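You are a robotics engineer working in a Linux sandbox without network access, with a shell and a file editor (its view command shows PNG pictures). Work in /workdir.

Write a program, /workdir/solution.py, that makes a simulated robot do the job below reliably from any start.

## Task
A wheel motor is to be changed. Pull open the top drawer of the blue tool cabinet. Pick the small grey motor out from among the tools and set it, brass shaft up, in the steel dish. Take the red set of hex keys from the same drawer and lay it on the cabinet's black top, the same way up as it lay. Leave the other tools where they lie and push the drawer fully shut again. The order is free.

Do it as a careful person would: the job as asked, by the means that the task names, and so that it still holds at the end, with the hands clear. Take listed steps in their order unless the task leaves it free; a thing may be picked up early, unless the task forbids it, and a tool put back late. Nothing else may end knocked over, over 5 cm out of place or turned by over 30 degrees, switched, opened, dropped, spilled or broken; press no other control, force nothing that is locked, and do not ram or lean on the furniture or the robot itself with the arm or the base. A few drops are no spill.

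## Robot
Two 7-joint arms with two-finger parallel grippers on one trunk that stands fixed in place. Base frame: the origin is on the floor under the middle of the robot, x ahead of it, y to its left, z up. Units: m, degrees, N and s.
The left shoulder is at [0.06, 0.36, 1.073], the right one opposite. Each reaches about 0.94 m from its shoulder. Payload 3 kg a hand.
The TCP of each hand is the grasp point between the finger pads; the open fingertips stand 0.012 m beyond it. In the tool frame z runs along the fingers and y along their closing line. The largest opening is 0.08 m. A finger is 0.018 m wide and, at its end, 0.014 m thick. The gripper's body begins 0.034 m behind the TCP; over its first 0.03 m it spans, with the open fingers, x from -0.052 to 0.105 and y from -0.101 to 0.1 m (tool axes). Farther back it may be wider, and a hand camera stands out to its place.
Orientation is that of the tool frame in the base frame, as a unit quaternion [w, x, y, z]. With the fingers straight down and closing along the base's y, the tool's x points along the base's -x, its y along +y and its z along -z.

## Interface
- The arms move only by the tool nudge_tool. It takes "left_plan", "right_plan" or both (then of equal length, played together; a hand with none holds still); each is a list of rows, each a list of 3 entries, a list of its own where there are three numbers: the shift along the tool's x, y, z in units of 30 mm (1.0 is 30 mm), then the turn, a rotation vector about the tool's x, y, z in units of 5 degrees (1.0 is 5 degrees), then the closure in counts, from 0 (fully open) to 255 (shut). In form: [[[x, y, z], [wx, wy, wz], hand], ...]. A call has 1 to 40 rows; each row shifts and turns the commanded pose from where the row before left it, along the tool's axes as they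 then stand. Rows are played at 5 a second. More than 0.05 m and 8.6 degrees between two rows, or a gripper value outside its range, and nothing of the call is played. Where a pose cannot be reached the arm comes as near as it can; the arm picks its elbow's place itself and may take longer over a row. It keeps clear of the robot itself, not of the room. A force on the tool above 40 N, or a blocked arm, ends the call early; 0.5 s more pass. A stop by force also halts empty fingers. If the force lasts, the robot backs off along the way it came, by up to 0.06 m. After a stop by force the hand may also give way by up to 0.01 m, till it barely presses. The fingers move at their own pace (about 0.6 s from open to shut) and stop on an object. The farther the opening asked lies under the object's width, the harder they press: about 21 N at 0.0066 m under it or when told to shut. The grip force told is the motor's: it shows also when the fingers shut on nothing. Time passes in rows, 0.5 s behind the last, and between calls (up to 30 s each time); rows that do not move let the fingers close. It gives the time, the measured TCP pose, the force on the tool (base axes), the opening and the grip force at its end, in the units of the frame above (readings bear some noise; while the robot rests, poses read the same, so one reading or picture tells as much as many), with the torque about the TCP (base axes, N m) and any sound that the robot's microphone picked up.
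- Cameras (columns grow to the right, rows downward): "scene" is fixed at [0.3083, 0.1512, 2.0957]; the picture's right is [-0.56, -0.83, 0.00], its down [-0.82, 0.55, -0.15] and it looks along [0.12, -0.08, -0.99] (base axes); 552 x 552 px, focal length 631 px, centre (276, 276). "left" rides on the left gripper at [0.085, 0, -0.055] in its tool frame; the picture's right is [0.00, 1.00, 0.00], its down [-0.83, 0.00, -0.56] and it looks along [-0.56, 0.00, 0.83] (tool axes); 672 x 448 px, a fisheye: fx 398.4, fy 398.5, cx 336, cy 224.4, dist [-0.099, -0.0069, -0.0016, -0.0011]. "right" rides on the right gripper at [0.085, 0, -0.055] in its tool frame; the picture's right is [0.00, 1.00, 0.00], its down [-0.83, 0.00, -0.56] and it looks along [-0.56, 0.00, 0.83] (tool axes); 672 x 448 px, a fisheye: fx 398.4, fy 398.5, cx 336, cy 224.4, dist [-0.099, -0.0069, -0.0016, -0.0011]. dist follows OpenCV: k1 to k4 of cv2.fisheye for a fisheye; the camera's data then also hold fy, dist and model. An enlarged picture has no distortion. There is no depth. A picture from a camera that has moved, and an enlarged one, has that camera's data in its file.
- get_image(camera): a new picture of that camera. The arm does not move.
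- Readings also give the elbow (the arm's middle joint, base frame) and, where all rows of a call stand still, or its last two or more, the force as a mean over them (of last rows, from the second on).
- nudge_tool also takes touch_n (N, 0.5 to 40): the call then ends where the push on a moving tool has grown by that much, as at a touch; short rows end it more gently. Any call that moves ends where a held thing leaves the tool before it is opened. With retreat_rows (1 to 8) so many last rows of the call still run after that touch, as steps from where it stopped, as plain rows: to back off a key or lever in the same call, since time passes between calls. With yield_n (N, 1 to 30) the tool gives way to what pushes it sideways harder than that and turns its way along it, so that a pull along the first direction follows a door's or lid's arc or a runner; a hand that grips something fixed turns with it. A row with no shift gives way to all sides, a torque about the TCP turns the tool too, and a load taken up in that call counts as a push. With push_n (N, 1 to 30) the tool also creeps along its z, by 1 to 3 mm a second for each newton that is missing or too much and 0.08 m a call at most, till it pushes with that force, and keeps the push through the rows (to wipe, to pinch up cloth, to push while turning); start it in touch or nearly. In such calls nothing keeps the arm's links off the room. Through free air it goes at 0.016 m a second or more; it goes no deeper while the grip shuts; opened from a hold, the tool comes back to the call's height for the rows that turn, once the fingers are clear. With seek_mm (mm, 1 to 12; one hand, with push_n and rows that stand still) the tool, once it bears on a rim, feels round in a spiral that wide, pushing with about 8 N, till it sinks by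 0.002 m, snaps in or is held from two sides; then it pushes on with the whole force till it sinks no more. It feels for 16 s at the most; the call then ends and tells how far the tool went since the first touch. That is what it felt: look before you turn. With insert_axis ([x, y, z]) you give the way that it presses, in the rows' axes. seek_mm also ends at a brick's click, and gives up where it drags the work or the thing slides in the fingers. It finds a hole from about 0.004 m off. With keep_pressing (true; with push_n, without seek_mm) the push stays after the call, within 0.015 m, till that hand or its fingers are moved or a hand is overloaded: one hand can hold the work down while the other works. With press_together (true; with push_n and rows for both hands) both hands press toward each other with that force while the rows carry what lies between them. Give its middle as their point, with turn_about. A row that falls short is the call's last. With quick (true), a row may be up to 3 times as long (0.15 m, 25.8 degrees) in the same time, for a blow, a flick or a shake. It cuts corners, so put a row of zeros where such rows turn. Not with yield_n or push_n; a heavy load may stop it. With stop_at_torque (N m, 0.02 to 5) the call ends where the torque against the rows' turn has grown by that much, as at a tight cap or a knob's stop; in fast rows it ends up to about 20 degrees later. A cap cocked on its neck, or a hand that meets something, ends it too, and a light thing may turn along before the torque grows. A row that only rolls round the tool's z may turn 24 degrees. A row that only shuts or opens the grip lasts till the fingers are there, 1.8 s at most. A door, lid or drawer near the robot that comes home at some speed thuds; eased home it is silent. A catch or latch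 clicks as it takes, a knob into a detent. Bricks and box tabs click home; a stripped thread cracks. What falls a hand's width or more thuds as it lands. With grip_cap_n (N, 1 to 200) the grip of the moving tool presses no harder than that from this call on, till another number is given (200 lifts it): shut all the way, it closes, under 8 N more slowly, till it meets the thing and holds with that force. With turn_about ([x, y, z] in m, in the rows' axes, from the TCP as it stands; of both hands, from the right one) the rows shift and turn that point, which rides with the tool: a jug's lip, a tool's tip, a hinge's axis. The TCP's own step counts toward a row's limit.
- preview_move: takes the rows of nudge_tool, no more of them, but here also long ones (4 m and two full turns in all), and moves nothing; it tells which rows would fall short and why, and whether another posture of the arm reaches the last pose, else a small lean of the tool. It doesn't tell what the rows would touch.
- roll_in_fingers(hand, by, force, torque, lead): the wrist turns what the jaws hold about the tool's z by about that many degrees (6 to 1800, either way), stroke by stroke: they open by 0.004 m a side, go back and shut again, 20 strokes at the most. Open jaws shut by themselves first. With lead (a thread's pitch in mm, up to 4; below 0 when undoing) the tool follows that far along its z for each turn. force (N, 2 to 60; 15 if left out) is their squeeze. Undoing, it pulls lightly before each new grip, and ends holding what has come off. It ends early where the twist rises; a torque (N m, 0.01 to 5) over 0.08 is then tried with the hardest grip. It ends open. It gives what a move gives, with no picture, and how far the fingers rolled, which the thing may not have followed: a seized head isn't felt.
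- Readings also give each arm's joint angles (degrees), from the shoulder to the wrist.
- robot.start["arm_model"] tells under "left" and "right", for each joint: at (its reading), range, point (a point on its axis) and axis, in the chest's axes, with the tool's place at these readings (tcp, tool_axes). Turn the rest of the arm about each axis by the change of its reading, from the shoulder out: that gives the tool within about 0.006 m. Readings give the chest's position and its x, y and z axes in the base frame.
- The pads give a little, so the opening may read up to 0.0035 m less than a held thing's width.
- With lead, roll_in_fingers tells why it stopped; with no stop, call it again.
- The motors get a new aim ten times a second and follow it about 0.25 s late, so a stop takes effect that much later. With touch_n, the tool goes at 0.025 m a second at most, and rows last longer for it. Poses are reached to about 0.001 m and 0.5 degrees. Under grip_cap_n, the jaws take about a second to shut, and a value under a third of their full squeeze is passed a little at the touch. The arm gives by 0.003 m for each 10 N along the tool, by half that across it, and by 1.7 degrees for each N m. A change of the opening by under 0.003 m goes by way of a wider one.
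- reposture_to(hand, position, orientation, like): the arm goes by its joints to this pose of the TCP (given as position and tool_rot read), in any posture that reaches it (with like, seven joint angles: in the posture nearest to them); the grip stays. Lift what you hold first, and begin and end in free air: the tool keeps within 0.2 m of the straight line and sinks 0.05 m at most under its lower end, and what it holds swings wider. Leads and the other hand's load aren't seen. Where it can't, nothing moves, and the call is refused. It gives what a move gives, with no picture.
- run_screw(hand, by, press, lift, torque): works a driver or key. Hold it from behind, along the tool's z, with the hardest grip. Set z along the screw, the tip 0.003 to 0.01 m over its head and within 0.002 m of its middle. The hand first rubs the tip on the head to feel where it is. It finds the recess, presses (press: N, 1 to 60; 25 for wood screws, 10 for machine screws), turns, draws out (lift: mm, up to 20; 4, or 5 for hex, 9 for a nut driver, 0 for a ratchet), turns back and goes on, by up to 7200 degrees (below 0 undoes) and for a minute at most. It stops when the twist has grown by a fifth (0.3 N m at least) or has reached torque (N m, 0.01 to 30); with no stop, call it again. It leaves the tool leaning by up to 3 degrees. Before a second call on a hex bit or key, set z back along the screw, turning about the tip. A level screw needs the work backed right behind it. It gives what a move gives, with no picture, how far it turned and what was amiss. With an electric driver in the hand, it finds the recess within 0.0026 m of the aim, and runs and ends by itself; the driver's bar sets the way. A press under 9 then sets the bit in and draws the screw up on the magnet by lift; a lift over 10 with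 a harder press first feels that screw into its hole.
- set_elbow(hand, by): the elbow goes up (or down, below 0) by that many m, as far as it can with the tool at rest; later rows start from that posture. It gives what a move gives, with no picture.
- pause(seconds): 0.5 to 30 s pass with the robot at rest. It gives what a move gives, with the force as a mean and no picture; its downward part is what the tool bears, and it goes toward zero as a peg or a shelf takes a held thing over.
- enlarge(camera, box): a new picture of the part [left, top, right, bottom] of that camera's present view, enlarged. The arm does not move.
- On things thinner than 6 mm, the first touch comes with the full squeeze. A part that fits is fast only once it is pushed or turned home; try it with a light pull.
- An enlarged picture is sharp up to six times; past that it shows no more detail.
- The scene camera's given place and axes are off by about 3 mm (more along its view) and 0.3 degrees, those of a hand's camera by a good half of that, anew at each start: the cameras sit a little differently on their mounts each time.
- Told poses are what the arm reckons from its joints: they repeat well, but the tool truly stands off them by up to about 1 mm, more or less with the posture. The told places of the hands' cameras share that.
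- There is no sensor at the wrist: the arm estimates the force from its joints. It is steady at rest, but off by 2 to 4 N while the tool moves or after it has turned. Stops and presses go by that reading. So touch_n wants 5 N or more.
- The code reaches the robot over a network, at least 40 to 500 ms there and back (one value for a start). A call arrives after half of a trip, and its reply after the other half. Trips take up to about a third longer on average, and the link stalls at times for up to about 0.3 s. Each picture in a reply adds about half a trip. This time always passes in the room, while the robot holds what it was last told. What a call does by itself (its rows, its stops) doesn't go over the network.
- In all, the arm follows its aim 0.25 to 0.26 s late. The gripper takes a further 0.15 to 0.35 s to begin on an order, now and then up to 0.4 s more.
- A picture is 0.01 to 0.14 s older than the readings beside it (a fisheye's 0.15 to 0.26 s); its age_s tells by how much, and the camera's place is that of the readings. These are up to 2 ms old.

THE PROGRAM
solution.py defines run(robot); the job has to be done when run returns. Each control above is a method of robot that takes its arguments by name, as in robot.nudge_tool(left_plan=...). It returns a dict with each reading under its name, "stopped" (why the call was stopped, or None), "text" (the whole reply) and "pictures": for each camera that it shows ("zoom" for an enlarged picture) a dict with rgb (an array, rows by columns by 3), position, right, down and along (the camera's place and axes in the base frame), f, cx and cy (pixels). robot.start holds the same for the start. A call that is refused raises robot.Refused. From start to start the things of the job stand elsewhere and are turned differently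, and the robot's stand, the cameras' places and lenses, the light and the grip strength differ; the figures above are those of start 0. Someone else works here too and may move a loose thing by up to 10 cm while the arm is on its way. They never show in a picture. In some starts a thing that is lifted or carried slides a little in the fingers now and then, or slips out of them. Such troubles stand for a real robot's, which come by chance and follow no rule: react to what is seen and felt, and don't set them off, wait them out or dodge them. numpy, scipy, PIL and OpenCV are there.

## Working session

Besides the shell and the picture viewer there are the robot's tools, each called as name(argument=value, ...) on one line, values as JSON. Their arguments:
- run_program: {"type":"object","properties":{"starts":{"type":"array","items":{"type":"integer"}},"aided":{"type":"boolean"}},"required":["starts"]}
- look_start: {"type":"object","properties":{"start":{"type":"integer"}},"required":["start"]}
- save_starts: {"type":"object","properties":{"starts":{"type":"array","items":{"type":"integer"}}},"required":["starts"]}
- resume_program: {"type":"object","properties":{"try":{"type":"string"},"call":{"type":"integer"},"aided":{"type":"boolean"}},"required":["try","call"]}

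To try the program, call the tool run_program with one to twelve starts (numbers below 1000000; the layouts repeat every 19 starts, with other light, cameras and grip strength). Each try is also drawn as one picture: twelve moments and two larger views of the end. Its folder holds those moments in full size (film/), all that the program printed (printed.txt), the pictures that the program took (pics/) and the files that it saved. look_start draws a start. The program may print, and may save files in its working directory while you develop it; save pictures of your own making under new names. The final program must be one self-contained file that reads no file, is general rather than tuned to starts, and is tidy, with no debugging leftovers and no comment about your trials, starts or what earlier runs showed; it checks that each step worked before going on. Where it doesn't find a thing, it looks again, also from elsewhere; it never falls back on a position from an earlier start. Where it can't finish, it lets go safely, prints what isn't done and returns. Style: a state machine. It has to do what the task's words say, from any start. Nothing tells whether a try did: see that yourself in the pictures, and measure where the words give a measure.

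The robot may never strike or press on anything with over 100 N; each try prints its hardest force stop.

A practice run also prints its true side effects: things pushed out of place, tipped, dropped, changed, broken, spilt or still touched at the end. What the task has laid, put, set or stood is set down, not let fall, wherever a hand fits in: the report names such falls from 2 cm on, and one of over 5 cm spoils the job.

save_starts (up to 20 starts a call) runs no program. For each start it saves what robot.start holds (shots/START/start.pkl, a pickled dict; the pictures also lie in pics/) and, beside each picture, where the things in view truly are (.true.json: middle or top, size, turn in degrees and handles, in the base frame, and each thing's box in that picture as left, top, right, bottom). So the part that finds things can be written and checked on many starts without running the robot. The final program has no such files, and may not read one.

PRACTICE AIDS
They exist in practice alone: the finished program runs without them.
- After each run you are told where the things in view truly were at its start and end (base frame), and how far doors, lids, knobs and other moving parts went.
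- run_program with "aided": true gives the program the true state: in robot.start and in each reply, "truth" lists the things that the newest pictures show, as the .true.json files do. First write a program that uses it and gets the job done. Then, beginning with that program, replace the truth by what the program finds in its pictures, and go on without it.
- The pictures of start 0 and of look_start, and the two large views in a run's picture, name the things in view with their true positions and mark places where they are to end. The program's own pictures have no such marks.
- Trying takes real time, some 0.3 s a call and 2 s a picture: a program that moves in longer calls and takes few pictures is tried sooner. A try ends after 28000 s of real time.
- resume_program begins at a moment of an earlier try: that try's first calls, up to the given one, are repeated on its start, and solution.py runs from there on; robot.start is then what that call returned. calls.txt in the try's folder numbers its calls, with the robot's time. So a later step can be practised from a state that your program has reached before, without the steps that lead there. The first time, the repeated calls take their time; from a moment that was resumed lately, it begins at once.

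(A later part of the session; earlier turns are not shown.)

```bash
cd /workdir; python dev/brief.py '014*'
```

```text
014_start3 find feel open surv choo insp 
   !! #40 INSPECT: the hex key set is no longer there
 reco surv choo insp 
   !! #53 INSPECT: the hex key set is no longer there
 reco surv choo insp take carr alig set_ 
   SLID #85 TRUE spare w [0.808, 0.018, 0.984] yaw 105.0 tilt 0 in hand [-4.  1. 16.] was [-3.  1. 12.]
 surv choo insp 
   !! #105 INSPECT: the hex key set is no longer there
 reco surv choo shut 
   !! #144 NOTE time_s: 283.7 / left_position: [0.4793, 0.2415, 0.9948] / left_tool_rot: [0.357, -0.551, 0.633, -0.409] / left_contact_force: [-2.2, 0.1, 0.6] / left_moment: [-0.17,
   !! #147 NOTE time_s: 292.9 / left_position: [0.4817, 0.2412, 0.9942] / left_tool_rot: [0.357, -0.551, 0.634, -0.409] / left_contact_force: [-0.5, -1.7, 0.7] / left_moment: [0.12,
   !! #149 NOTE time_s: 294.8 / left_position: [0.4817, 0.2412, 0.9942] / left_tool_rot: [0.357, -0.551, 0.634, -0.409] / left_contact_force: [-0.6, -2.1, 0.8] / left_moment: [0.12,
   !! #149 SHUT_DRAWER: the right hand did not get there (out of reach)
 reco 
   !! #153 NOTE time_s: 298.9 / left_position: [0.4817, 0.2412, 0.9942] / left_tool_rot: [0.357, -0.551, 0.634, -0.409] / left_contact_force: [-0.6, -2.2, 0.5] / left_moment: [0.16,
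   !! #155 NOTE time_s: 300.8 / left_position: [0.4817, 0.2412, 0.9942] / left_tool_rot: [0.357, -0.551, 0.634, -0.409] / left_contact_force: [-0.7, -2.1, 0.2] / left_moment: [0.15,
   !! #155 RECOVER: the right hand did not get there (out of reach)
 reco 
   !! #159 NOTE time_s: 304.2 / left_position: [0.4817, 0.2412, 0.9942] / left_tool_rot: [0.357, -0.551, 0.634, -0.409] / left_contact_force: [0.0, -2.3, 0.8] / left_moment: [0.16, 
   !! #161 NOTE time_s: 306.1 / left_position: [0.4817, 0.2413, 0.9942] / left_tool_rot: [0.357, -0.551, 0.634, -0.409] / left_contact_force: [0.4, -2.4, 0.8] / left_moment: [0.18, 
   !! #161 RECOVER: the right hand did not get there (out of reach)
 reco 
   !! #165 NOTE time_s: 309.5 / left_position: [0.4817, 0.2412, 0.9942] / left_tool_rot: [0.357, -0.551, 0.634, -0.409] / left_contact_force: [0.8, -2.1, 0.7] / left_moment: [0.18, 
   !! #167 NOTE time_s: 311.4 / left_position: [0.4817, 0.2412, 0.9942] / left_tool_rot: [0.357, -0.551, 0.634, -0.409] / left_contact_force: [0.4, -2.2, 0.7] / left_moment: [0.16, 
   !! #167 RECOVER: the right hand did not get there (out of reach)
 reco 
   !! #171 NOTE time_s: 314.9 / left_position: [0.4817, 0.2412, 0.9942] / left_tool_rot: [0.357, -0.551, 0.634, -0.409] / left_contact_force: [0.6, -2.3, 0.7] / left_moment: [0.17, 
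   !! #173 NOTE time_s: 316.7 / left_position: [0.4817, 0.2412, 0.9942] / left_tool_rot: [0.357, -0.551, 0.634, -0.409] / left_contact_force: [0.5, -1.9, 0.6] / left_moment: [0.16, 
   !! #173 RECOVER: the right hand did not get there (out of reach)
 reco 
   !! #177 NOTE time_s: 320.1 / left_position: [0.4817, 0.2412, 0.9942] / left_tool_rot: [0.357, -0.551, 0.634, -0.409] / left_contact_force: [0.6, -2.2, 0.6] / left_moment: [0.14, 
   !! #179 NOTE time_s: 322.0 / left_position: [0.4817, 0.2412, 0.9942] / left_tool_rot: [0.357, -0.551, 0.634, -0.409] / left_contact_force: [0.6, -2.1, 0.3] / left_moment: [0.14, 
   !! #179 RECOVER: the right hand did not get there (out of reach)
 reco 
   !! #183 NOTE time_s: 325.4 / left_position: [0.4817, 0.2412, 0.9942] / left_tool_rot: [0.357, -0.551, 0.634, -0.409] / left_contact_force: [0.7, -2.2, 0.0] / left_moment: [0.13, 
   !! #185 NOTE time_s: 327.3 / left_position: [0.4817, 0.2412, 0.9942] / left_tool_rot: [0.357, -0.551, 0.634, -0.409] / left_contact_force: [0.4, -2.1, 0.0] / left_moment: [0.13, 
   !! #185 RECOVER: the right hand did not get there (out of reach)
 reco 
   !! #189 NOTE time_s: 330.7 / left_position: [0.4817, 0.2412, 0.9942] / left_tool_rot: [0.357, -0.551, 0.634, -0.409] / left_contact_force: [0.7, -1.5, -0.1] / left_moment: [0.08,
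   !! #191 NOTE time_s: 332.6 / left_position: [0.4817, 0.2412, 0.9942] / left_tool_rot: [0.357, -0.551, 0.634, -0.409] / left_contact_force: [0.6, -1.3, -0.2] / left_moment: [0.09,
   !! #191 RECOVER: the right hand did not get there (out of reach)
 reco 
   !! #195 NOTE time_s: 336.0 / left_position: [0.4817, 0.2412, 0.9942] / left_tool_rot: [0.357, -0.551, 0.634, -0.409] / left_contact_force: [0.2, -1.2, -0.4] / left_moment: [0.03,
   !! #197 NOTE time_s: 337.9 / left_position: [0.4817, 0.2412, 0.9942] / left_tool_rot: [0.357, -0.551, 0.634, -0.409] / left_contact_force: [0.2, -1.3, -0.5] / left_moment: [0.03,
   !! #197 RECOVER: the right hand did not get there (out of reach)
 reco 
   !! #201 NOTE time_s: 341.3 / left_position: [0.4817, 0.2412, 0.9942] / left_tool_rot: [0.357, -0.551, 0.634, -0.409] / left_contact_force: [0.4, -0.9, -0.3] / left_moment: [0.03,
   !! #203 NOTE time_s: 343.2 / left_position: [0.4817, 0.2412, 0.9942] / left_tool_rot: [0.357, -0.551, 0.634, -0.409] / left_contact_force: [0.5, -1.0, -0.2] / left_moment: [0.0, 
   !! #203 RECOVER: the right hand did not get there (out of reach)
 reco 
   !! #207 NOTE time_s: 346.6 / left_position: [0.4817, 0.2412, 0.9942] / left_tool_rot: [0.357, -0.551, 0.634, -0.409] / left_contact_force: [0.5, -1.2, 0.0] / left_moment: [0.03, 
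   !! #209 NOTE time_s: 348.5 / left_position: [0.4817, 0.2412, 0.9942] / left_tool_rot: [0.357, -0.551, 0.634, -0.409] / left_contact_force: [0.6, -1.1, -0.1] / left_moment: [0.03,
   !! #209 RECOVER: the right hand did not get there (out of reach)
 reco 
   !! #213 NOTE time_s: 351.9 / left_position: [0.4817, 0.2412, 0.9942] / left_tool_rot: [0.357, -0.551, 0.634, -0.409] / left_contact_force: [0.1, -1.1, 0.0] / left_moment: [0.06, 
   !! #215 NOTE time_s: 353.8 / left_position: [0.4817, 0.2412, 0.9942] / left_tool_rot: [0.357, -0.551, 0.634, -0.409] / left_contact_force: [0.3, -1.0, 0.0] / left_moment: [0.06, 
   !! #215 RECOVER: the right hand did not get there (out of reach)
 reco 
   !! #219 NOTE time_s: 357.2 / left_position: [0.4817, 0.2413, 0.9942] / left_tool_rot: [0.357, -0.551, 0.634, -0.409] / left_contact_force: [0.1, -1.0, -0.1] / left_moment: [0.04,
   !! #221 NOTE time_s: 359.0 / left_position: [0.4817, 0.2412, 0.9942] / left_tool_rot: [0.357, -0.551, 0.634, -0.409] / left_contact_force: [0.0, -1.2, -0.2] / left_moment: [0.04,
   !! #221 RECOVER: the right hand did not get there (out of reach)
 reco 
   !! #225 NOTE time_s: 362.4 / left_position: [0.4817, 0.2412, 0.9942] / left_tool_rot: [0.357, -0.551, 0.634, -0.409] / left_contact_force: [0.1, -1.1, 0.0] / left_moment: [0.03, 
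   !! #227 NOTE time_s: 364.3 / left_position: [0.4817, 0.2412, 0.9942] / left_tool_rot: [0.357, -0.551, 0.634, -0.409] / left_contact_force: [0.2, -0.9, -0.4] / left_moment: [0.03,
   !! #227 RECOVER: the right hand did not get there (out of reach)
 reco 
   !! #231 NOTE time_s: 367.8 / left_position: [0.4817, 0.2412, 0.9942] / left_tool_rot: [0.357, -0.551, 0.634, -0.409] / left_contact_force: [0.3, -0.6, -0.5] / left_moment: [0.04,
   !! #233 NOTE time_s: 369.6 / left_position: [0.4817, 0.2412, 0.9942] / left_tool_rot: [0.357, -0.551, 0.634, -0.409] / left_contact_force: [0.3, -0.7, -0.7] / left_moment: [0.02,
   !! #233 RECOVER: the right hand did not get there (out of reach)
 reco 
   !! #237 NOTE time_s: 373.1 / left_position: [0.4817, 0.2412, 0.9942] / left_tool_rot: [0.357, -0.551, 0.634, -0.409] / left_contact_force: [0.6, -0.9, -0.9] / left_moment: [0.03,
   !! #239 NOTE time_s: 374.9 / left_position: [0.4817, 0.2412, 0.9942] / left_tool_rot: [0.357, -0.551, 0.634, -0.409] / left_contact_force: [0.6, -0.8, -1.1] / left_moment: [0.04,
   !! #239 RECOVER: the right hand did not get there (out of reach)
 reco 
   !! #243 NOTE time_s: 378.5 / left_position: [0.4817, 0.2412, 0.9942] / left_tool_rot: [0.357, -0.551, 0.634, -0.409] / left_contact_force: [0.4, -0.8, -1.1] / left_moment: [0.04,
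   !! #245 NOTE time_s: 380.3 / left_position: [0.4817, 0.2412, 0.9942] / left_tool_rot: [0.357, -0.551, 0.634, -0.409] / left_contact_force: [0.2, -0.9, -1.4] / left_moment: [0.05,
   !! #245 RECOVER: the right hand did not get there (out of reach)
 reco 
   !! #249 NOTE time_s: 383.8 / left_position: [0.4817, 0.2412, 0.9942] / left_tool_rot: [0.357, -0.551, 0.634, -0.409] / left_contact_force: [0.0, -0.6, -1.6] / left_moment: [0.02,
   !! #251 NOTE time_s: 385.6 / left_position: [0.4817, 0.2412, 0.9942] / left_tool_rot: [0.357, -0.551, 0.634, -0.409] / left_contact_force: [-0.3, -0.8, -1.7] / left_moment: [0.04
   !! #251 RECOVER: the right hand did not get there (out of reach)
 reco 
   !! #255 NOTE time_s: 389.1 / left_position: [0.4817, 0.2412, 0.9942] / left_tool_rot: [0.357, -0.551, 0.634, -0.409] / left_contact_force: [-0.2, -0.9, -1.6] / left_moment: [0.09
   !! #257 NOTE time_s: 390.9 / left_position: [0.4817, 0.2412, 0.9942] / left_tool_rot: [0.357, -0.551, 0.634, -0.409] / left_contact_force: [-0.1, -0.9, -1.8] / left_moment: [0.11
   !! #257 RECOVER: the right hand did not get there (out of reach)
 reco 
   !! #261 NOTE time_s: 394.5 / left_position: [0.4817, 0.2412, 0.9942] / left_tool_rot: [0.357, -0.551, 0.634, -0.409] / left_contact_force: [0.3, -1.2, -1.8] / left_moment: [0.15,
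   !! #263 NOTE time_s: 396.3 / left_position: [0.4817, 0.2412, 0.9942] / left_tool_rot: [0.357, -0.551, 0.634, -0.409] / left_contact_force: [0.5, -1.4, -1.7] / left_moment: [0.15,
   !! #263 RECOVER: the right hand did not get there (out of reach)
 reco 
   !! #267 NOTE time_s: 399.7 / left_position: [0.4817, 0.2412, 0.9942] / left_tool_rot: [0.357, -0.551, 0.634, -0.409] / left_contact_force: [0.5, -1.4, -1.8] / left_moment: [0.15,
   !! #269 NOTE time_s: 401.6 / left_position: [0.4817, 0.2412, 0.9942] / left_tool_rot: [0.357, -0.551, 0.634, -0.409] / left_contact_force: [0.3, -1.7, -2.1] / left_moment: [0.18,
   !! #269 RECOVER: the right hand did not get there (out of reach)
 reco 
   !! #273 NOTE time_s: 405.1 / left_position: [0.4817, 0.2412, 0.9942] / left_tool_rot: [0.357, -0.551, 0.634, -0.409] / left_contact_force: [0.4, -1.5, -1.7] / left_moment: [0.16,
   !! #275 NOTE time_s: 406.9 / left_position: [0.4817, 0.2412, 0.9942] / left_tool_rot: [0.357, -0.551, 0.634, -0.409] / left_contact_force: [0.4, -1.5, -1.7] / left_moment: [0.16,
   !! #275 RECOVER: the right hand did not get there (out of reach)
 reco 
   !! #279 NOTE time_s: 410.4 / left_position: [0.4817, 0.2412, 0.9942] / left_tool_rot: [0.357, -0.551, 0.634, -0.409] / left_contact_force: [0.1, -1.4, -1.4] / left_moment: [0.16,
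   !! #281 NOTE time_s: 412.2 / left_position: [0.4817, 0.2412, 0.9942] / left_tool_rot: [0.357, -0.551, 0.634, -0.409] / left_contact_force: [0.0, -1.6, -1.3] / left_moment: [0.15,
   !! #281 RECOVER: the right hand did not get there (out of reach)
 fini 
   !! #283 NOTE time_s: 414.1 / left_position: [0.4817, 0.2412, 0.9942] / left_tool_rot: [0.357, -0.551, 0.634, -0.409] / left_contact_force: [0.1, -1.6, -1.3] / left_moment: [0.14,
   !! #285 NOTE time_s: 415.9 / left_position: [0.4817, 0.2412, 0.9942] / left_tool_rot: [0.357, -0.551, 0.634, -0.409] / left_contact_force: [0.3, -2.0, -1.2] / left_moment: [0.18,
   !! #285 Not done: the motor does not stand shaft up in the dish.
   !! #285 Not done: the hex key set does not lie right way up on the top.
   !! #285 Not done: the drawer is not shut.

014_start5 find feel open surv choo insp take carr 
   #48 105s nudge l n18 [0.4393, STOP stopped in row 7 (left hand): the held thing left the tool; the commanded pose is now 
   #48 TRUE hex key [0.415, -0.201, 0.866] yaw -25.0 tilt 0 FROM [0.422, -0.201, 0.886]
   !! #48 CARRY: the left hand did not get there (stopped in row 7 (left hand): the held thing left the tool; the commanded pose is now the measured one)
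 reco surv choo insp take carr alig set_ surv choo insp take carr 
   #97 194s nudge l n23 [0.4261, STOP stopped in row 15 (left hand): the held thing left the tool; the commanded pose is no [#97 'thud'] 
   #97 TRUE spare w [0.358, -0.012, 0.865] yaw -137.0 tilt 0 FROM [0.302, -0.148, 0.884]
   !! #97 CARRY: the left hand did not get there (stopped in row 15 (left hand): the held thing left the tool; the commanded pose is now the measured one)
 reco surv choo insp take 
   #112 TRUE spare w [0.341, -0.039, 0.865] yaw -136.0 tilt 0 FROM [0.358, -0.012, 0.865]
   #112 TRUE spare w [0.309, -0.087, 0.865] yaw -136.0 tilt 0 FROM [0.341, -0.039, 0.865]
   !! #114 TAKE: the motor is no longer there
 reco surv choo insp take carr alig set_ surv choo shut 
   !! #161 NOTE time_s: 325.8 / left_position: [0.3845, 0.3866, 1.0917] / left_tool_rot: [0.219, -0.551, 0.75, -0.294] / left_contact_force: [0.0, 3.5, -2.7] / left_moment: [-0.31, 
   !! #162 NOTE time_s: 326.8 / left_position: [0.3845, 0.3867, 1.0917] / left_tool_rot: [0.219, -0.551, 0.75, -0.294] / left_contact_force: [-0.2, -0.3, 0.7] / left_moment: [0.11, 
   !! #165 NOTE time_s: 336.8 / left_position: [0.4273, 0.3732, 1.0515] / left_tool_rot: [0.219, -0.551, 0.75, -0.294] / left_contact_force: [2.8, 0.6, 0.4] / left_moment: [-0.24, -
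 surv choo shut 
   !! #182 NOTE time_s: 372.8 / left_position: [0.427, 0.3736, 1.0515] / left_tool_rot: [0.219, -0.551, 0.75, -0.294] / left_contact_force: [2.7, 0.3, -0.5] / left_moment: [-0.29, 0
   !! #184 NOTE time_s: 375.0 / left_position: [0.4271, 0.3735, 1.0515] / left_tool_rot: [0.219, -0.551, 0.75, -0.294] / left_contact_force: [2.8, 0.4, -0.8] / left_moment: [-0.25, 
   !! #184 SHUT_DRAWER: the right hand did not get there (out of reach)
 reco 
   !! #187 NOTE time_s: 378.8 / left_position: [0.4272, 0.3735, 1.0515] / left_tool_rot: [0.219, -0.551, 0.75, -0.294] / left_contact_force: [2.5, 0.4, -0.2] / left_moment: [-0.38, 
   !! #189 NOTE time_s: 381.0 / left_position: [0.4272, 0.3735, 1.0515] / left_tool_rot: [0.219, -0.551, 0.75, -0.294] / left_contact_force: [2.3, 0.2, -0.4] / left_moment: [-0.3, 0
   !! #189 RECOVER: the right hand did not get there (out of reach)
 reco 
   !! #192 NOTE time_s: 384.2 / left_position: [0.4272, 0.3735, 1.0515] / left_tool_rot: [0.219, -0.551, 0.75, -0.294] / left_contact_force: [2.2, 0.2, 0.0] / left_moment: [-0.35, 0
   !! #194 NOTE time_s: 386.5 / left_position: [0.4272, 0.3735, 1.0515] / left_tool_rot: [0.219, -0.551, 0.75, -0.294] / left_contact_force: [2.7, 0.3, 0.2] / left_moment: [-0.34, 0
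   !! #194 RECOVER: the right hand did not get there (out of reach)
 reco 
   !! #197 NOTE time_s: 389.7 / left_position: [0.4272, 0.3735, 1.0515] / left_tool_rot: [0.219, -0.551, 0.75, -0.294] / left_contact_force: [2.3, 0.4, -0.2] / left_moment: [-0.32, 
   !! #199 NOTE time_s: 392.0 / left_position: [0.4272, 0.3735, 1.0515] / left_tool_rot: [0.219, -0.551, 0.75, -0.294] / left_contact_force: [2.0, -0.1, -0.1] / left_moment: [-0.26,
   !! #199 RECOVER: the right hand did not get there (out of reach)
 reco 
   !! #202 NOTE time_s: 395.2 / left_position: [0.4272, 0.3735, 1.0515] / left_tool_rot: [0.219, -0.551, 0.75, -0.294] / left_contact_force: [2.0, -0.2, 0.0] / left_moment: [-0.26, 
   !! #204 NOTE time_s: 397.5 / left_position: [0.4272, 0.3735, 1.0515] / left_tool_rot: [0.219, -0.551, 0.75, -0.294] / left_contact_force: [1.7, 0.1, 0.2] / left_moment: [-0.18, 0
< truncated lines 145-531 >
... left_contact_force: [-0.1, -0.9, -2.0] / left_moment: [0.0, 
   !! #213 NOTE time_s: 417.0 / left_position: [0.4839, 0.2392, 0.9943] / left_tool_rot: [0.357, -0.55, 0.634, -0.409] / left_contact_force: [-0.4, -0.7, -2.0] / left_moment: [0.01,
   !! #213 RECOVER: the right hand did not get there (out of reach)
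 reco 
   !! #216 NOTE time_s: 420.8 / left_position: [0.4839, 0.2392, 0.9943] / left_tool_rot: [0.357, -0.55, 0.634, -0.409] / left_contact_force: [-0.4, -1.3, -1.5] / left_moment: [0.05,
   !! #218 NOTE time_s: 423.4 / left_position: [0.4839, 0.2392, 0.9943] / left_tool_rot: [0.357, -0.55, 0.634, -0.409] / left_contact_force: [-0.5, -1.6, -1.6] / left_moment: [0.03,
   !! #218 RECOVER: the right hand did not get there (out of reach)
 reco 
   !! #221 NOTE time_s: 427.2 / left_position: [0.4839, 0.2392, 0.9943] / left_tool_rot: [0.357, -0.55, 0.634, -0.409] / left_contact_force: [-0.3, -1.5, -0.4] / left_moment: [0.05,
   !! #223 NOTE time_s: 429.8 / left_position: [0.4839, 0.2392, 0.9943] / left_tool_rot: [0.357, -0.55, 0.634, -0.409] / left_contact_force: [-0.1, -1.2, -0.9] / left_moment: [0.02,
   !! #223 RECOVER: the right hand did not get there (out of reach)
 reco 
   !! #226 NOTE time_s: 433.6 / left_position: [0.4839, 0.2392, 0.9943] / left_tool_rot: [0.357, -0.55, 0.634, -0.409] / left_contact_force: [0.2, -0.8, -0.6] / left_moment: [0.0, -
   !! #228 NOTE time_s: 436.3 / left_position: [0.4839, 0.2392, 0.9943] / left_tool_rot: [0.357, -0.55, 0.634, -0.409] / left_contact_force: [0.9, -1.5, -0.4] / left_moment: [0.02, 
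   !! #228 RECOVER: the right hand did not get there (out of reach)
 reco 
   !! #231 NOTE time_s: 440.2 / left_position: [0.4839, 0.2392, 0.9943] / left_tool_rot: [0.357, -0.55, 0.634, -0.409] / left_contact_force: [1.8, -1.0, -0.1] / left_moment: [0.0, -
   !! #233 NOTE time_s: 442.8 / left_position: [0.4839, 0.2392, 0.9943] / left_tool_rot: [0.357, -0.55, 0.634, -0.409] / left_contact_force: [1.5, -1.4, 0.0] / left_moment: [0.05, -
   !! #233 RECOVER: the right hand did not get there (out of reach)
 fini 
   !! #235 NOTE time_s: 445.5 / left_position: [0.4839, 0.2392, 0.9943] / left_tool_rot: [0.357, -0.55, 0.634, -0.409] / left_contact_force: [1.3, -1.4, -0.1] / left_moment: [0.05, 
   !! #237 NOTE time_s: 448.1 / left_position: [0.4839, 0.2392, 0.9943] / left_tool_rot: [0.357, -0.55, 0.634, -0.409] / left_contact_force: [1.9, -0.8, -0.7] / left_moment: [0.07, 
   !! #237 Not done: the drawer is not shut.

014_start18 find feel open surv choo insp take carr alig set_ surv choo insp take carr alig set_ surv choo shut 
   !! #99 NOTE time_s: 240.7 / left_position: [0.3856, 0.3833, 1.0912] / left_tool_rot: [0.22, -0.55, 0.749, -0.297] / left_contact_force: [1.1, 2.9, -3.0] / left_moment: [-0.25, -
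   !! #100 NOTE time_s: 241.8 / left_position: [0.3858, 0.3827, 1.0906] / left_tool_rot: [0.22, -0.551, 0.748, -0.297] / left_contact_force: [0.1, -0.6, 0.1] / left_moment: [0.01, 0
   #103 252s nudge r n14 [0.1511,STOP stopped in row 2 (right hand): the arm was blocked (forearm on something outside); th 
   !! #103 SHUT_DRAWER: the right hand did not get there (stopped in row 2 (right hand): the arm was blocked (forearm on something outside); the commanded pose is now the measured o
 reco 
   !! #107 NOTE time_s: 257.8 / left_position: [0.4288, 0.3693, 1.0498] / left_tool_rot: [0.22, -0.551, 0.748, -0.297] / left_contact_force: [-0.4, 0.4, 0.9] / left_moment: [0.07, -
 choo shut 
   !! #115 NOTE time_s: 281.0 / left_position: [0.4287, 0.3694, 1.0499] / left_tool_rot: [0.22, -0.551, 0.748, -0.297] / left_contact_force: [-0.3, -0.3, 0.2] / left_moment: [0.21, 
   !! #117 NOTE time_s: 283.4 / left_position: [0.4287, 0.3694, 1.0499] / left_tool_rot: [0.22, -0.551, 0.748, -0.297] / left_contact_force: [-0.1, -0.3, 0.5] / left_moment: [0.11, 
   !! #117 SHUT_DRAWER: the right hand did not get there (out of reach)
 reco 
   !! #120 NOTE time_s: 287.6 / left_position: [0.4287, 0.3694, 1.0499] / left_tool_rot: [0.22, -0.551, 0.748, -0.297] / left_contact_force: [-0.3, -0.4, 0.4] / left_moment: [0.14, 
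   !! #122 NOTE time_s: 290.1 / left_position: [0.4287, 0.3694, 1.0499] / left_tool_rot: [0.22, -0.551, 0.748, -0.297] / left_contact_force: [-0.1, -0.3, 0.4] / left_moment: [0.1, -
   !! #122 RECOVER: the right hand did not get there (out of reach)
 reco 
   !! #125 NOTE time_s: 293.6 / left_position: [0.4287, 0.3694, 1.0499] / left_tool_rot: [0.22, -0.551, 0.748, -0.297] / left_contact_force: [-0.2, -0.4, 0.3] / left_moment: [0.14, 
   !! #127 NOTE time_s: 296.1 / left_position: [0.4287, 0.3694, 1.0499] / left_tool_rot: [0.22, -0.551, 0.748, -0.297] / left_contact_force: [-0.2, -0.4, 0.3] / left_moment: [0.12, 
   !! #127 RECOVER: the right hand did not get there (out of reach)
 reco 
   !! #130 NOTE time_s: 299.6 / left_position: [0.4287, 0.3694, 1.0499] / left_tool_rot: [0.22, -0.551, 0.748, -0.297] / left_contact_force: [-0.3, -0.5, 0.3] / left_moment: [0.12, 
   !! #132 NOTE time_s: 302.1 / left_position: [0.4287, 0.3694, 1.0499] / left_tool_rot: [0.22, -0.551, 0.748, -0.297] / left_contact_force: [-0.3, -0.6, 0.4] / left_moment: [0.15, 
   !! #132 RECOVER: the right hand did not get there (out of reach)
 reco 
   !! #135 NOTE time_s: 305.8 / left_position: [0.4287, 0.3694, 1.0499] / left_tool_rot: [0.22, -0.551, 0.748, -0.297] / left_contact_force: [-0.2, -0.5, 0.3] / left_moment: [0.13, 
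   !! #137 NOTE time_s: 308.4 / left_position: [0.4287, 0.3694, 1.0499] / left_tool_rot: [0.22, -0.551, 0.748, -0.297] / left_contact_force: [-0.1, -0.5, 0.3] / left_moment: [0.13, 
   !! #137 RECOVER: the right hand did not get there (out of reach)
 reco 
   !! #140 NOTE time_s: 312.0 / left_position: [0.4287, 0.3694, 1.0499] / left_tool_rot: [0.22, -0.551, 0.748, -0.297] / left_contact_force: [-0.2, -0.4, 0.3] / left_moment: [0.09, 
   !! #142 NOTE time_s: 314.5 / left_position: [0.4287, 0.3694, 1.0499] / left_tool_rot: [0.22, -0.551, 0.748, -0.297] / left_contact_force: [-0.2, -0.3, 0.3] / left_moment: [0.09, 
   !! #142 RECOVER: the right hand did not get there (out of reach)
 reco 
   !! #145 NOTE time_s: 318.0 / left_position: [0.4287, 0.3694, 1.0499] / left_tool_rot: [0.22, -0.551, 0.748, -0.297] / left_contact_force: [0.0, -0.3, 0.3] / left_moment: [0.0, -0
   !! #147 NOTE time_s: 320.6 / left_position: [0.4287, 0.3694, 1.0499] / left_tool_rot: [0.22, -0.551, 0.748, -0.297] / left_contact_force: [-0.1, -0.3, 0.3] / left_moment: [0.03, 
   !! #147 RECOVER: the right hand did not get there (out of reach)
 reco 
   !! #150 NOTE time_s: 324.2 / left_position: [0.4287, 0.3694, 1.0499] / left_tool_rot: [0.22, -0.551, 0.748, -0.297] / left_contact_force: [0.0, -0.3, 0.2] / left_moment: [0.02, -
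   !! #152 NOTE time_s: 326.8 / left_position: [0.4287, 0.3694, 1.0499] / left_tool_rot: [0.22, -0.551, 0.748, -0.297] / left_contact_force: [0.0, -0.2, 0.3] / left_moment: [0.01, -
   !! #152 RECOVER: the right hand did not get there (out of reach)
 reco 
   !! #155 NOTE time_s: 330.4 / left_position: [0.4287, 0.3694, 1.0499] / left_tool_rot: [0.22, -0.551, 0.748, -0.297] / left_contact_force: [-0.1, -0.3, 0.3] / left_moment: [0.07, 
   !! #157 NOTE time_s: 332.9 / left_position: [0.4287, 0.3694, 1.0499] / left_tool_rot: [0.22, -0.551, 0.748, -0.297] / left_contact_force: [-0.3, -0.2, 0.2] / left_moment: [0.02, 
   !! #157 RECOVER: the right hand did not get there (out of reach)
 reco 
   !! #160 NOTE time_s: 336.4 / left_position: [0.4287, 0.3694, 1.0499] / left_tool_rot: [0.22, -0.551, 0.748, -0.297] / left_contact_force: [-0.3, -0.1, 0.1] / left_moment: [0.02, 
   !! #162 NOTE time_s: 339.0 / left_position: [0.4287, 0.3694, 1.0499] / left_tool_rot: [0.22, -0.551, 0.748, -0.297] / left_contact_force: [-0.4, -0.1, 0.2] / left_moment: [0.03, 
   !! #162 RECOVER: the right hand did not get there (out of reach)
 reco 
   !! #165 NOTE time_s: 342.6 / left_position: [0.4287, 0.3694, 1.0499] / left_tool_rot: [0.22, -0.551, 0.748, -0.297] / left_contact_force: [-0.3, -0.2, 0.3] / left_moment: [0.02, 
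   !! #167 NOTE time_s: 345.2 / left_position: [0.4287, 0.3694, 1.0499] / left_tool_rot: [0.22, -0.551, 0.748, -0.297] / left_contact_force: [-0.2, -0.2, 0.3] / left_moment: [0.04, 
   !! #167 RECOVER: the right hand did not get there (out of reach)
 reco 
   !! #170 NOTE time_s: 348.8 / left_position: [0.4287, 0.3694, 1.0499] / left_tool_rot: [0.22, -0.551, 0.748, -0.297] / left_contact_force: [-0.2, -0.3, 0.1] / left_moment: [0.06, 
   !! #172 NOTE time_s: 351.4 / left_position: [0.4287, 0.3694, 1.0499] / left_tool_rot: [0.22, -0.551, 0.748, -0.297] / left_contact_force: [-0.3, -0.3, 0.2] / left_moment: [0.01, 
   !! #172 RECOVER: the right hand did not get there (out of reach)
 reco 
   !! #175 NOTE time_s: 355.0 / left_position: [0.4287, 0.3694, 1.0499] / left_tool_rot: [0.22, -0.551, 0.748, -0.297] / left_contact_force: [-0.1, -0.1, 0.1] / left_moment: [0.03, 
   !! #177 NOTE time_s: 357.6 / left_position: [0.4287, 0.3694, 1.0499] / left_tool_rot: [0.22, -0.551, 0.748, -0.297] / left_contact_force: [-0.2, 0.0, 0.3] / left_moment: [0.06, -
   !! #177 RECOVER: the right hand did not get there (out of reach)
 reco 
   !! #180 NOTE time_s: 361.1 / left_position: [0.4287, 0.3694, 1.0499] / left_tool_rot: [0.22, -0.551, 0.748, -0.297] / left_contact_force: [-0.2, 0.0, 0.1] / left_moment: [0.04, -
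   !! #182 NOTE time_s: 363.7 / left_position: [0.4287, 0.3694, 1.0499] / left_tool_rot: [0.22, -0.551, 0.748, -0.297] / left_contact_force: [-0.2, 0.1, 0.3] / left_moment: [0.03, -
   !! #182 RECOVER: the right hand did not get there (out of reach)
 reco 
   !! #185 NOTE time_s: 367.3 / left_position: [0.4287, 0.3694, 1.0499] / left_tool_rot: [0.22, -0.551, 0.748, -0.297] / left_contact_force: [0.0, 0.0, 0.3] / left_moment: [0.08, -0
   !! #187 NOTE time_s: 369.8 / left_position: [0.4287, 0.3694, 1.0499] / left_tool_rot: [0.22, -0.551, 0.748, -0.297] / left_contact_force: [-0.1, -0.1, 0.3] / left_moment: [0.05, 
   !! #187 RECOVER: the right hand did not get there (out of reach)
 reco 
   !! #190 NOTE time_s: 373.4 / left_position: [0.4287, 0.3694, 1.0499] / left_tool_rot: [0.22, -0.551, 0.748, -0.297] / left_contact_force: [-0.3, 0.1, 0.3] / left_moment: [0.02, -
   !! #192 NOTE time_s: 375.9 / left_position: [0.4287, 0.3694, 1.0499] / left_tool_rot: [0.22, -0.551, 0.748, -0.297] / left_contact_force: [-0.2, 0.0, 0.3] / left_moment: [0.02, -
   !! #192 RECOVER: the right hand did not get there (out of reach)
 reco 
   !! #195 NOTE time_s: 379.4 / left_position: [0.4287, 0.3694, 1.0499] / left_tool_rot: [0.22, -0.551, 0.748, -0.297] / left_contact_force: [-0.3, 0.0, 0.5] / left_moment: [0.02, -
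   !! #197 NOTE time_s: 382.1 / left_position: [0.4287, 0.3694, 1.0499] / left_tool_rot: [0.22, -0.551, 0.748, -0.297] / left_contact_force: [-0.3, -0.1, 0.5] / left_moment: [0.03, 
   !! #197 RECOVER: the right hand did not get there (out of reach)
 reco 
   !! #200 NOTE time_s: 385.6 / left_position: [0.4287, 0.3694, 1.0499] / left_tool_rot: [0.22, -0.551, 0.748, -0.297] / left_contact_force: [-0.5, 0.0, 0.4] / left_moment: [0.01, -
   !! #202 NOTE time_s: 388.3 / left_position: [0.4287, 0.3694, 1.0499] / left_tool_rot: [0.22, -0.551, 0.748, -0.297] / left_contact_force: [-0.3, 0.1, 0.5] / left_moment: [-0.06, 
   !! #202 RECOVER: the right hand did not get there (out of reach)
 reco 
   !! #205 NOTE time_s: 392.0 / left_position: [0.4287, 0.3694, 1.0499] / left_tool_rot: [0.22, -0.551, 0.748, -0.297] / left_contact_force: [-0.6, 0.1, 0.4] / left_moment: [-0.06, 
   !! #207 NOTE time_s: 394.4 / left_position: [0.4287, 0.3694, 1.0499] / left_tool_rot: [0.22, -0.551, 0.748, -0.297] / left_contact_force: [-0.5, 0.1, 0.5] / left_moment: [-0.09, 
   !! #207 RECOVER: the right hand did not get there (out of reach)
 reco 
   !! #210 NOTE time_s: 398.1 / left_position: [0.4287, 0.3694, 1.0499] / left_tool_rot: [0.22, -0.551, 0.748, -0.297] / left_contact_force: [-0.5, 0.1, 0.5] / left_moment: [-0.1, -
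   !! #212 NOTE time_s: 400.6 / left_position: [0.4287, 0.3694, 1.0499] / left_tool_rot: [0.22, -0.551, 0.748, -0.297] / left_contact_force: [-0.5, 0.2, 0.6] / left_moment: [-0.06, 
   !! #212 RECOVER: the right hand did not get there (out of reach)
 reco 
   !! #215 NOTE time_s: 404.3 / left_position: [0.4287, 0.3694, 1.0499] / left_tool_rot: [0.22, -0.551, 0.748, -0.297] / left_contact_force: [-0.4, 0.2, 0.8] / left_moment: [-0.04, 
   !! #217 NOTE time_s: 406.9 / left_position: [0.4287, 0.3694, 1.0499] / left_tool_rot: [0.22, -0.551, 0.748, -0.297] / left_contact_force: [-0.4, 0.1, 0.7] / left_moment: [0.0, -0
   !! #217 RECOVER: the right hand did not get there (out of reach)
 reco 
   !! #220 NOTE time_s: 410.5 / left_position: [0.4287, 0.3694, 1.0499] / left_tool_rot: [0.22, -0.551, 0.748, -0.297] / left_contact_force: [-0.6, 0.2, 0.7] / left_moment: [-0.04, 
   !! #222 NOTE time_s: 413.0 / left_position: [0.4287, 0.3694, 1.0499] / left_tool_rot: [0.22, -0.551, 0.748, -0.297] / left_contact_force: [-0.5, 0.2, 0.7] / left_moment: [-0.07, 
   !! #222 RECOVER: the right hand did not get there (out of reach)
 reco 
   !! #225 NOTE time_s: 416.6 / left_position: [0.4287, 0.3694, 1.0499] / left_tool_rot: [0.22, -0.551, 0.748, -0.297] / left_contact_force: [-0.6, 0.2, 0.6] / left_moment: [-0.07, 
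   !! #227 NOTE time_s: 419.1 / left_position: [0.4287, 0.3694, 1.0499] / left_tool_rot: [0.22, -0.551, 0.748, -0.297] / left_contact_force: [-0.6, 0.3, 0.6] / left_moment: [-0.04, 
   !! #227 RECOVER: the right hand did not get there (out of reach)
 reco 
   !! #230 NOTE time_s: 422.8 / left_position: [0.4287, 0.3694, 1.0499] / left_tool_rot: [0.22, -0.551, 0.748, -0.297] / left_contact_force: [-0.6, 0.4, 0.7] / left_moment: [-0.06, 
   !! #232 NOTE time_s: 425.3 / left_position: [0.4287, 0.3694, 1.0499] / left_tool_rot: [0.22, -0.551, 0.748, -0.297] / left_contact_force: [-0.5, 0.4, 0.6] / left_moment: [-0.04, 
   !! #232 RECOVER: the right hand did not get there (out of reach)
 reco 
   !! #235 NOTE time_s: 429.0 / left_position: [0.4287, 0.3694, 1.0499] / left_tool_rot: [0.22, -0.551, 0.748, -0.297] / left_contact_force: [-0.5, 0.5, 0.6] / left_moment: [0.01, -
   !! #237 NOTE time_s: 431.5 / left_position: [0.4287, 0.3694, 1.0499] / left_tool_rot: [0.22, -0.551, 0.748, -0.297] / left_contact_force: [-0.4, 0.5, 0.6] / left_moment: [0.0, -0
   !! #237 RECOVER: the right hand did not get there (out of reach)
 fini 
   !! #239 NOTE time_s: 434.0 / left_position: [0.4287, 0.3694, 1.0499] / left_tool_rot: [0.22, -0.551, 0.748, -0.297] / left_contact_force: [-0.6, 0.5, 0.7] / left_moment: [-0.01, 
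   !! #241 NOTE time_s: 436.5 / left_position: [0.4287, 0.3694, 1.0499] / left_tool_rot: [0.22, -0.551, 0.748, -0.297] / left_contact_force: [-0.5, 0.4, 0.9] / left_moment: [-0.01, 
   !! #241 Not done: the drawer is not shut.
```

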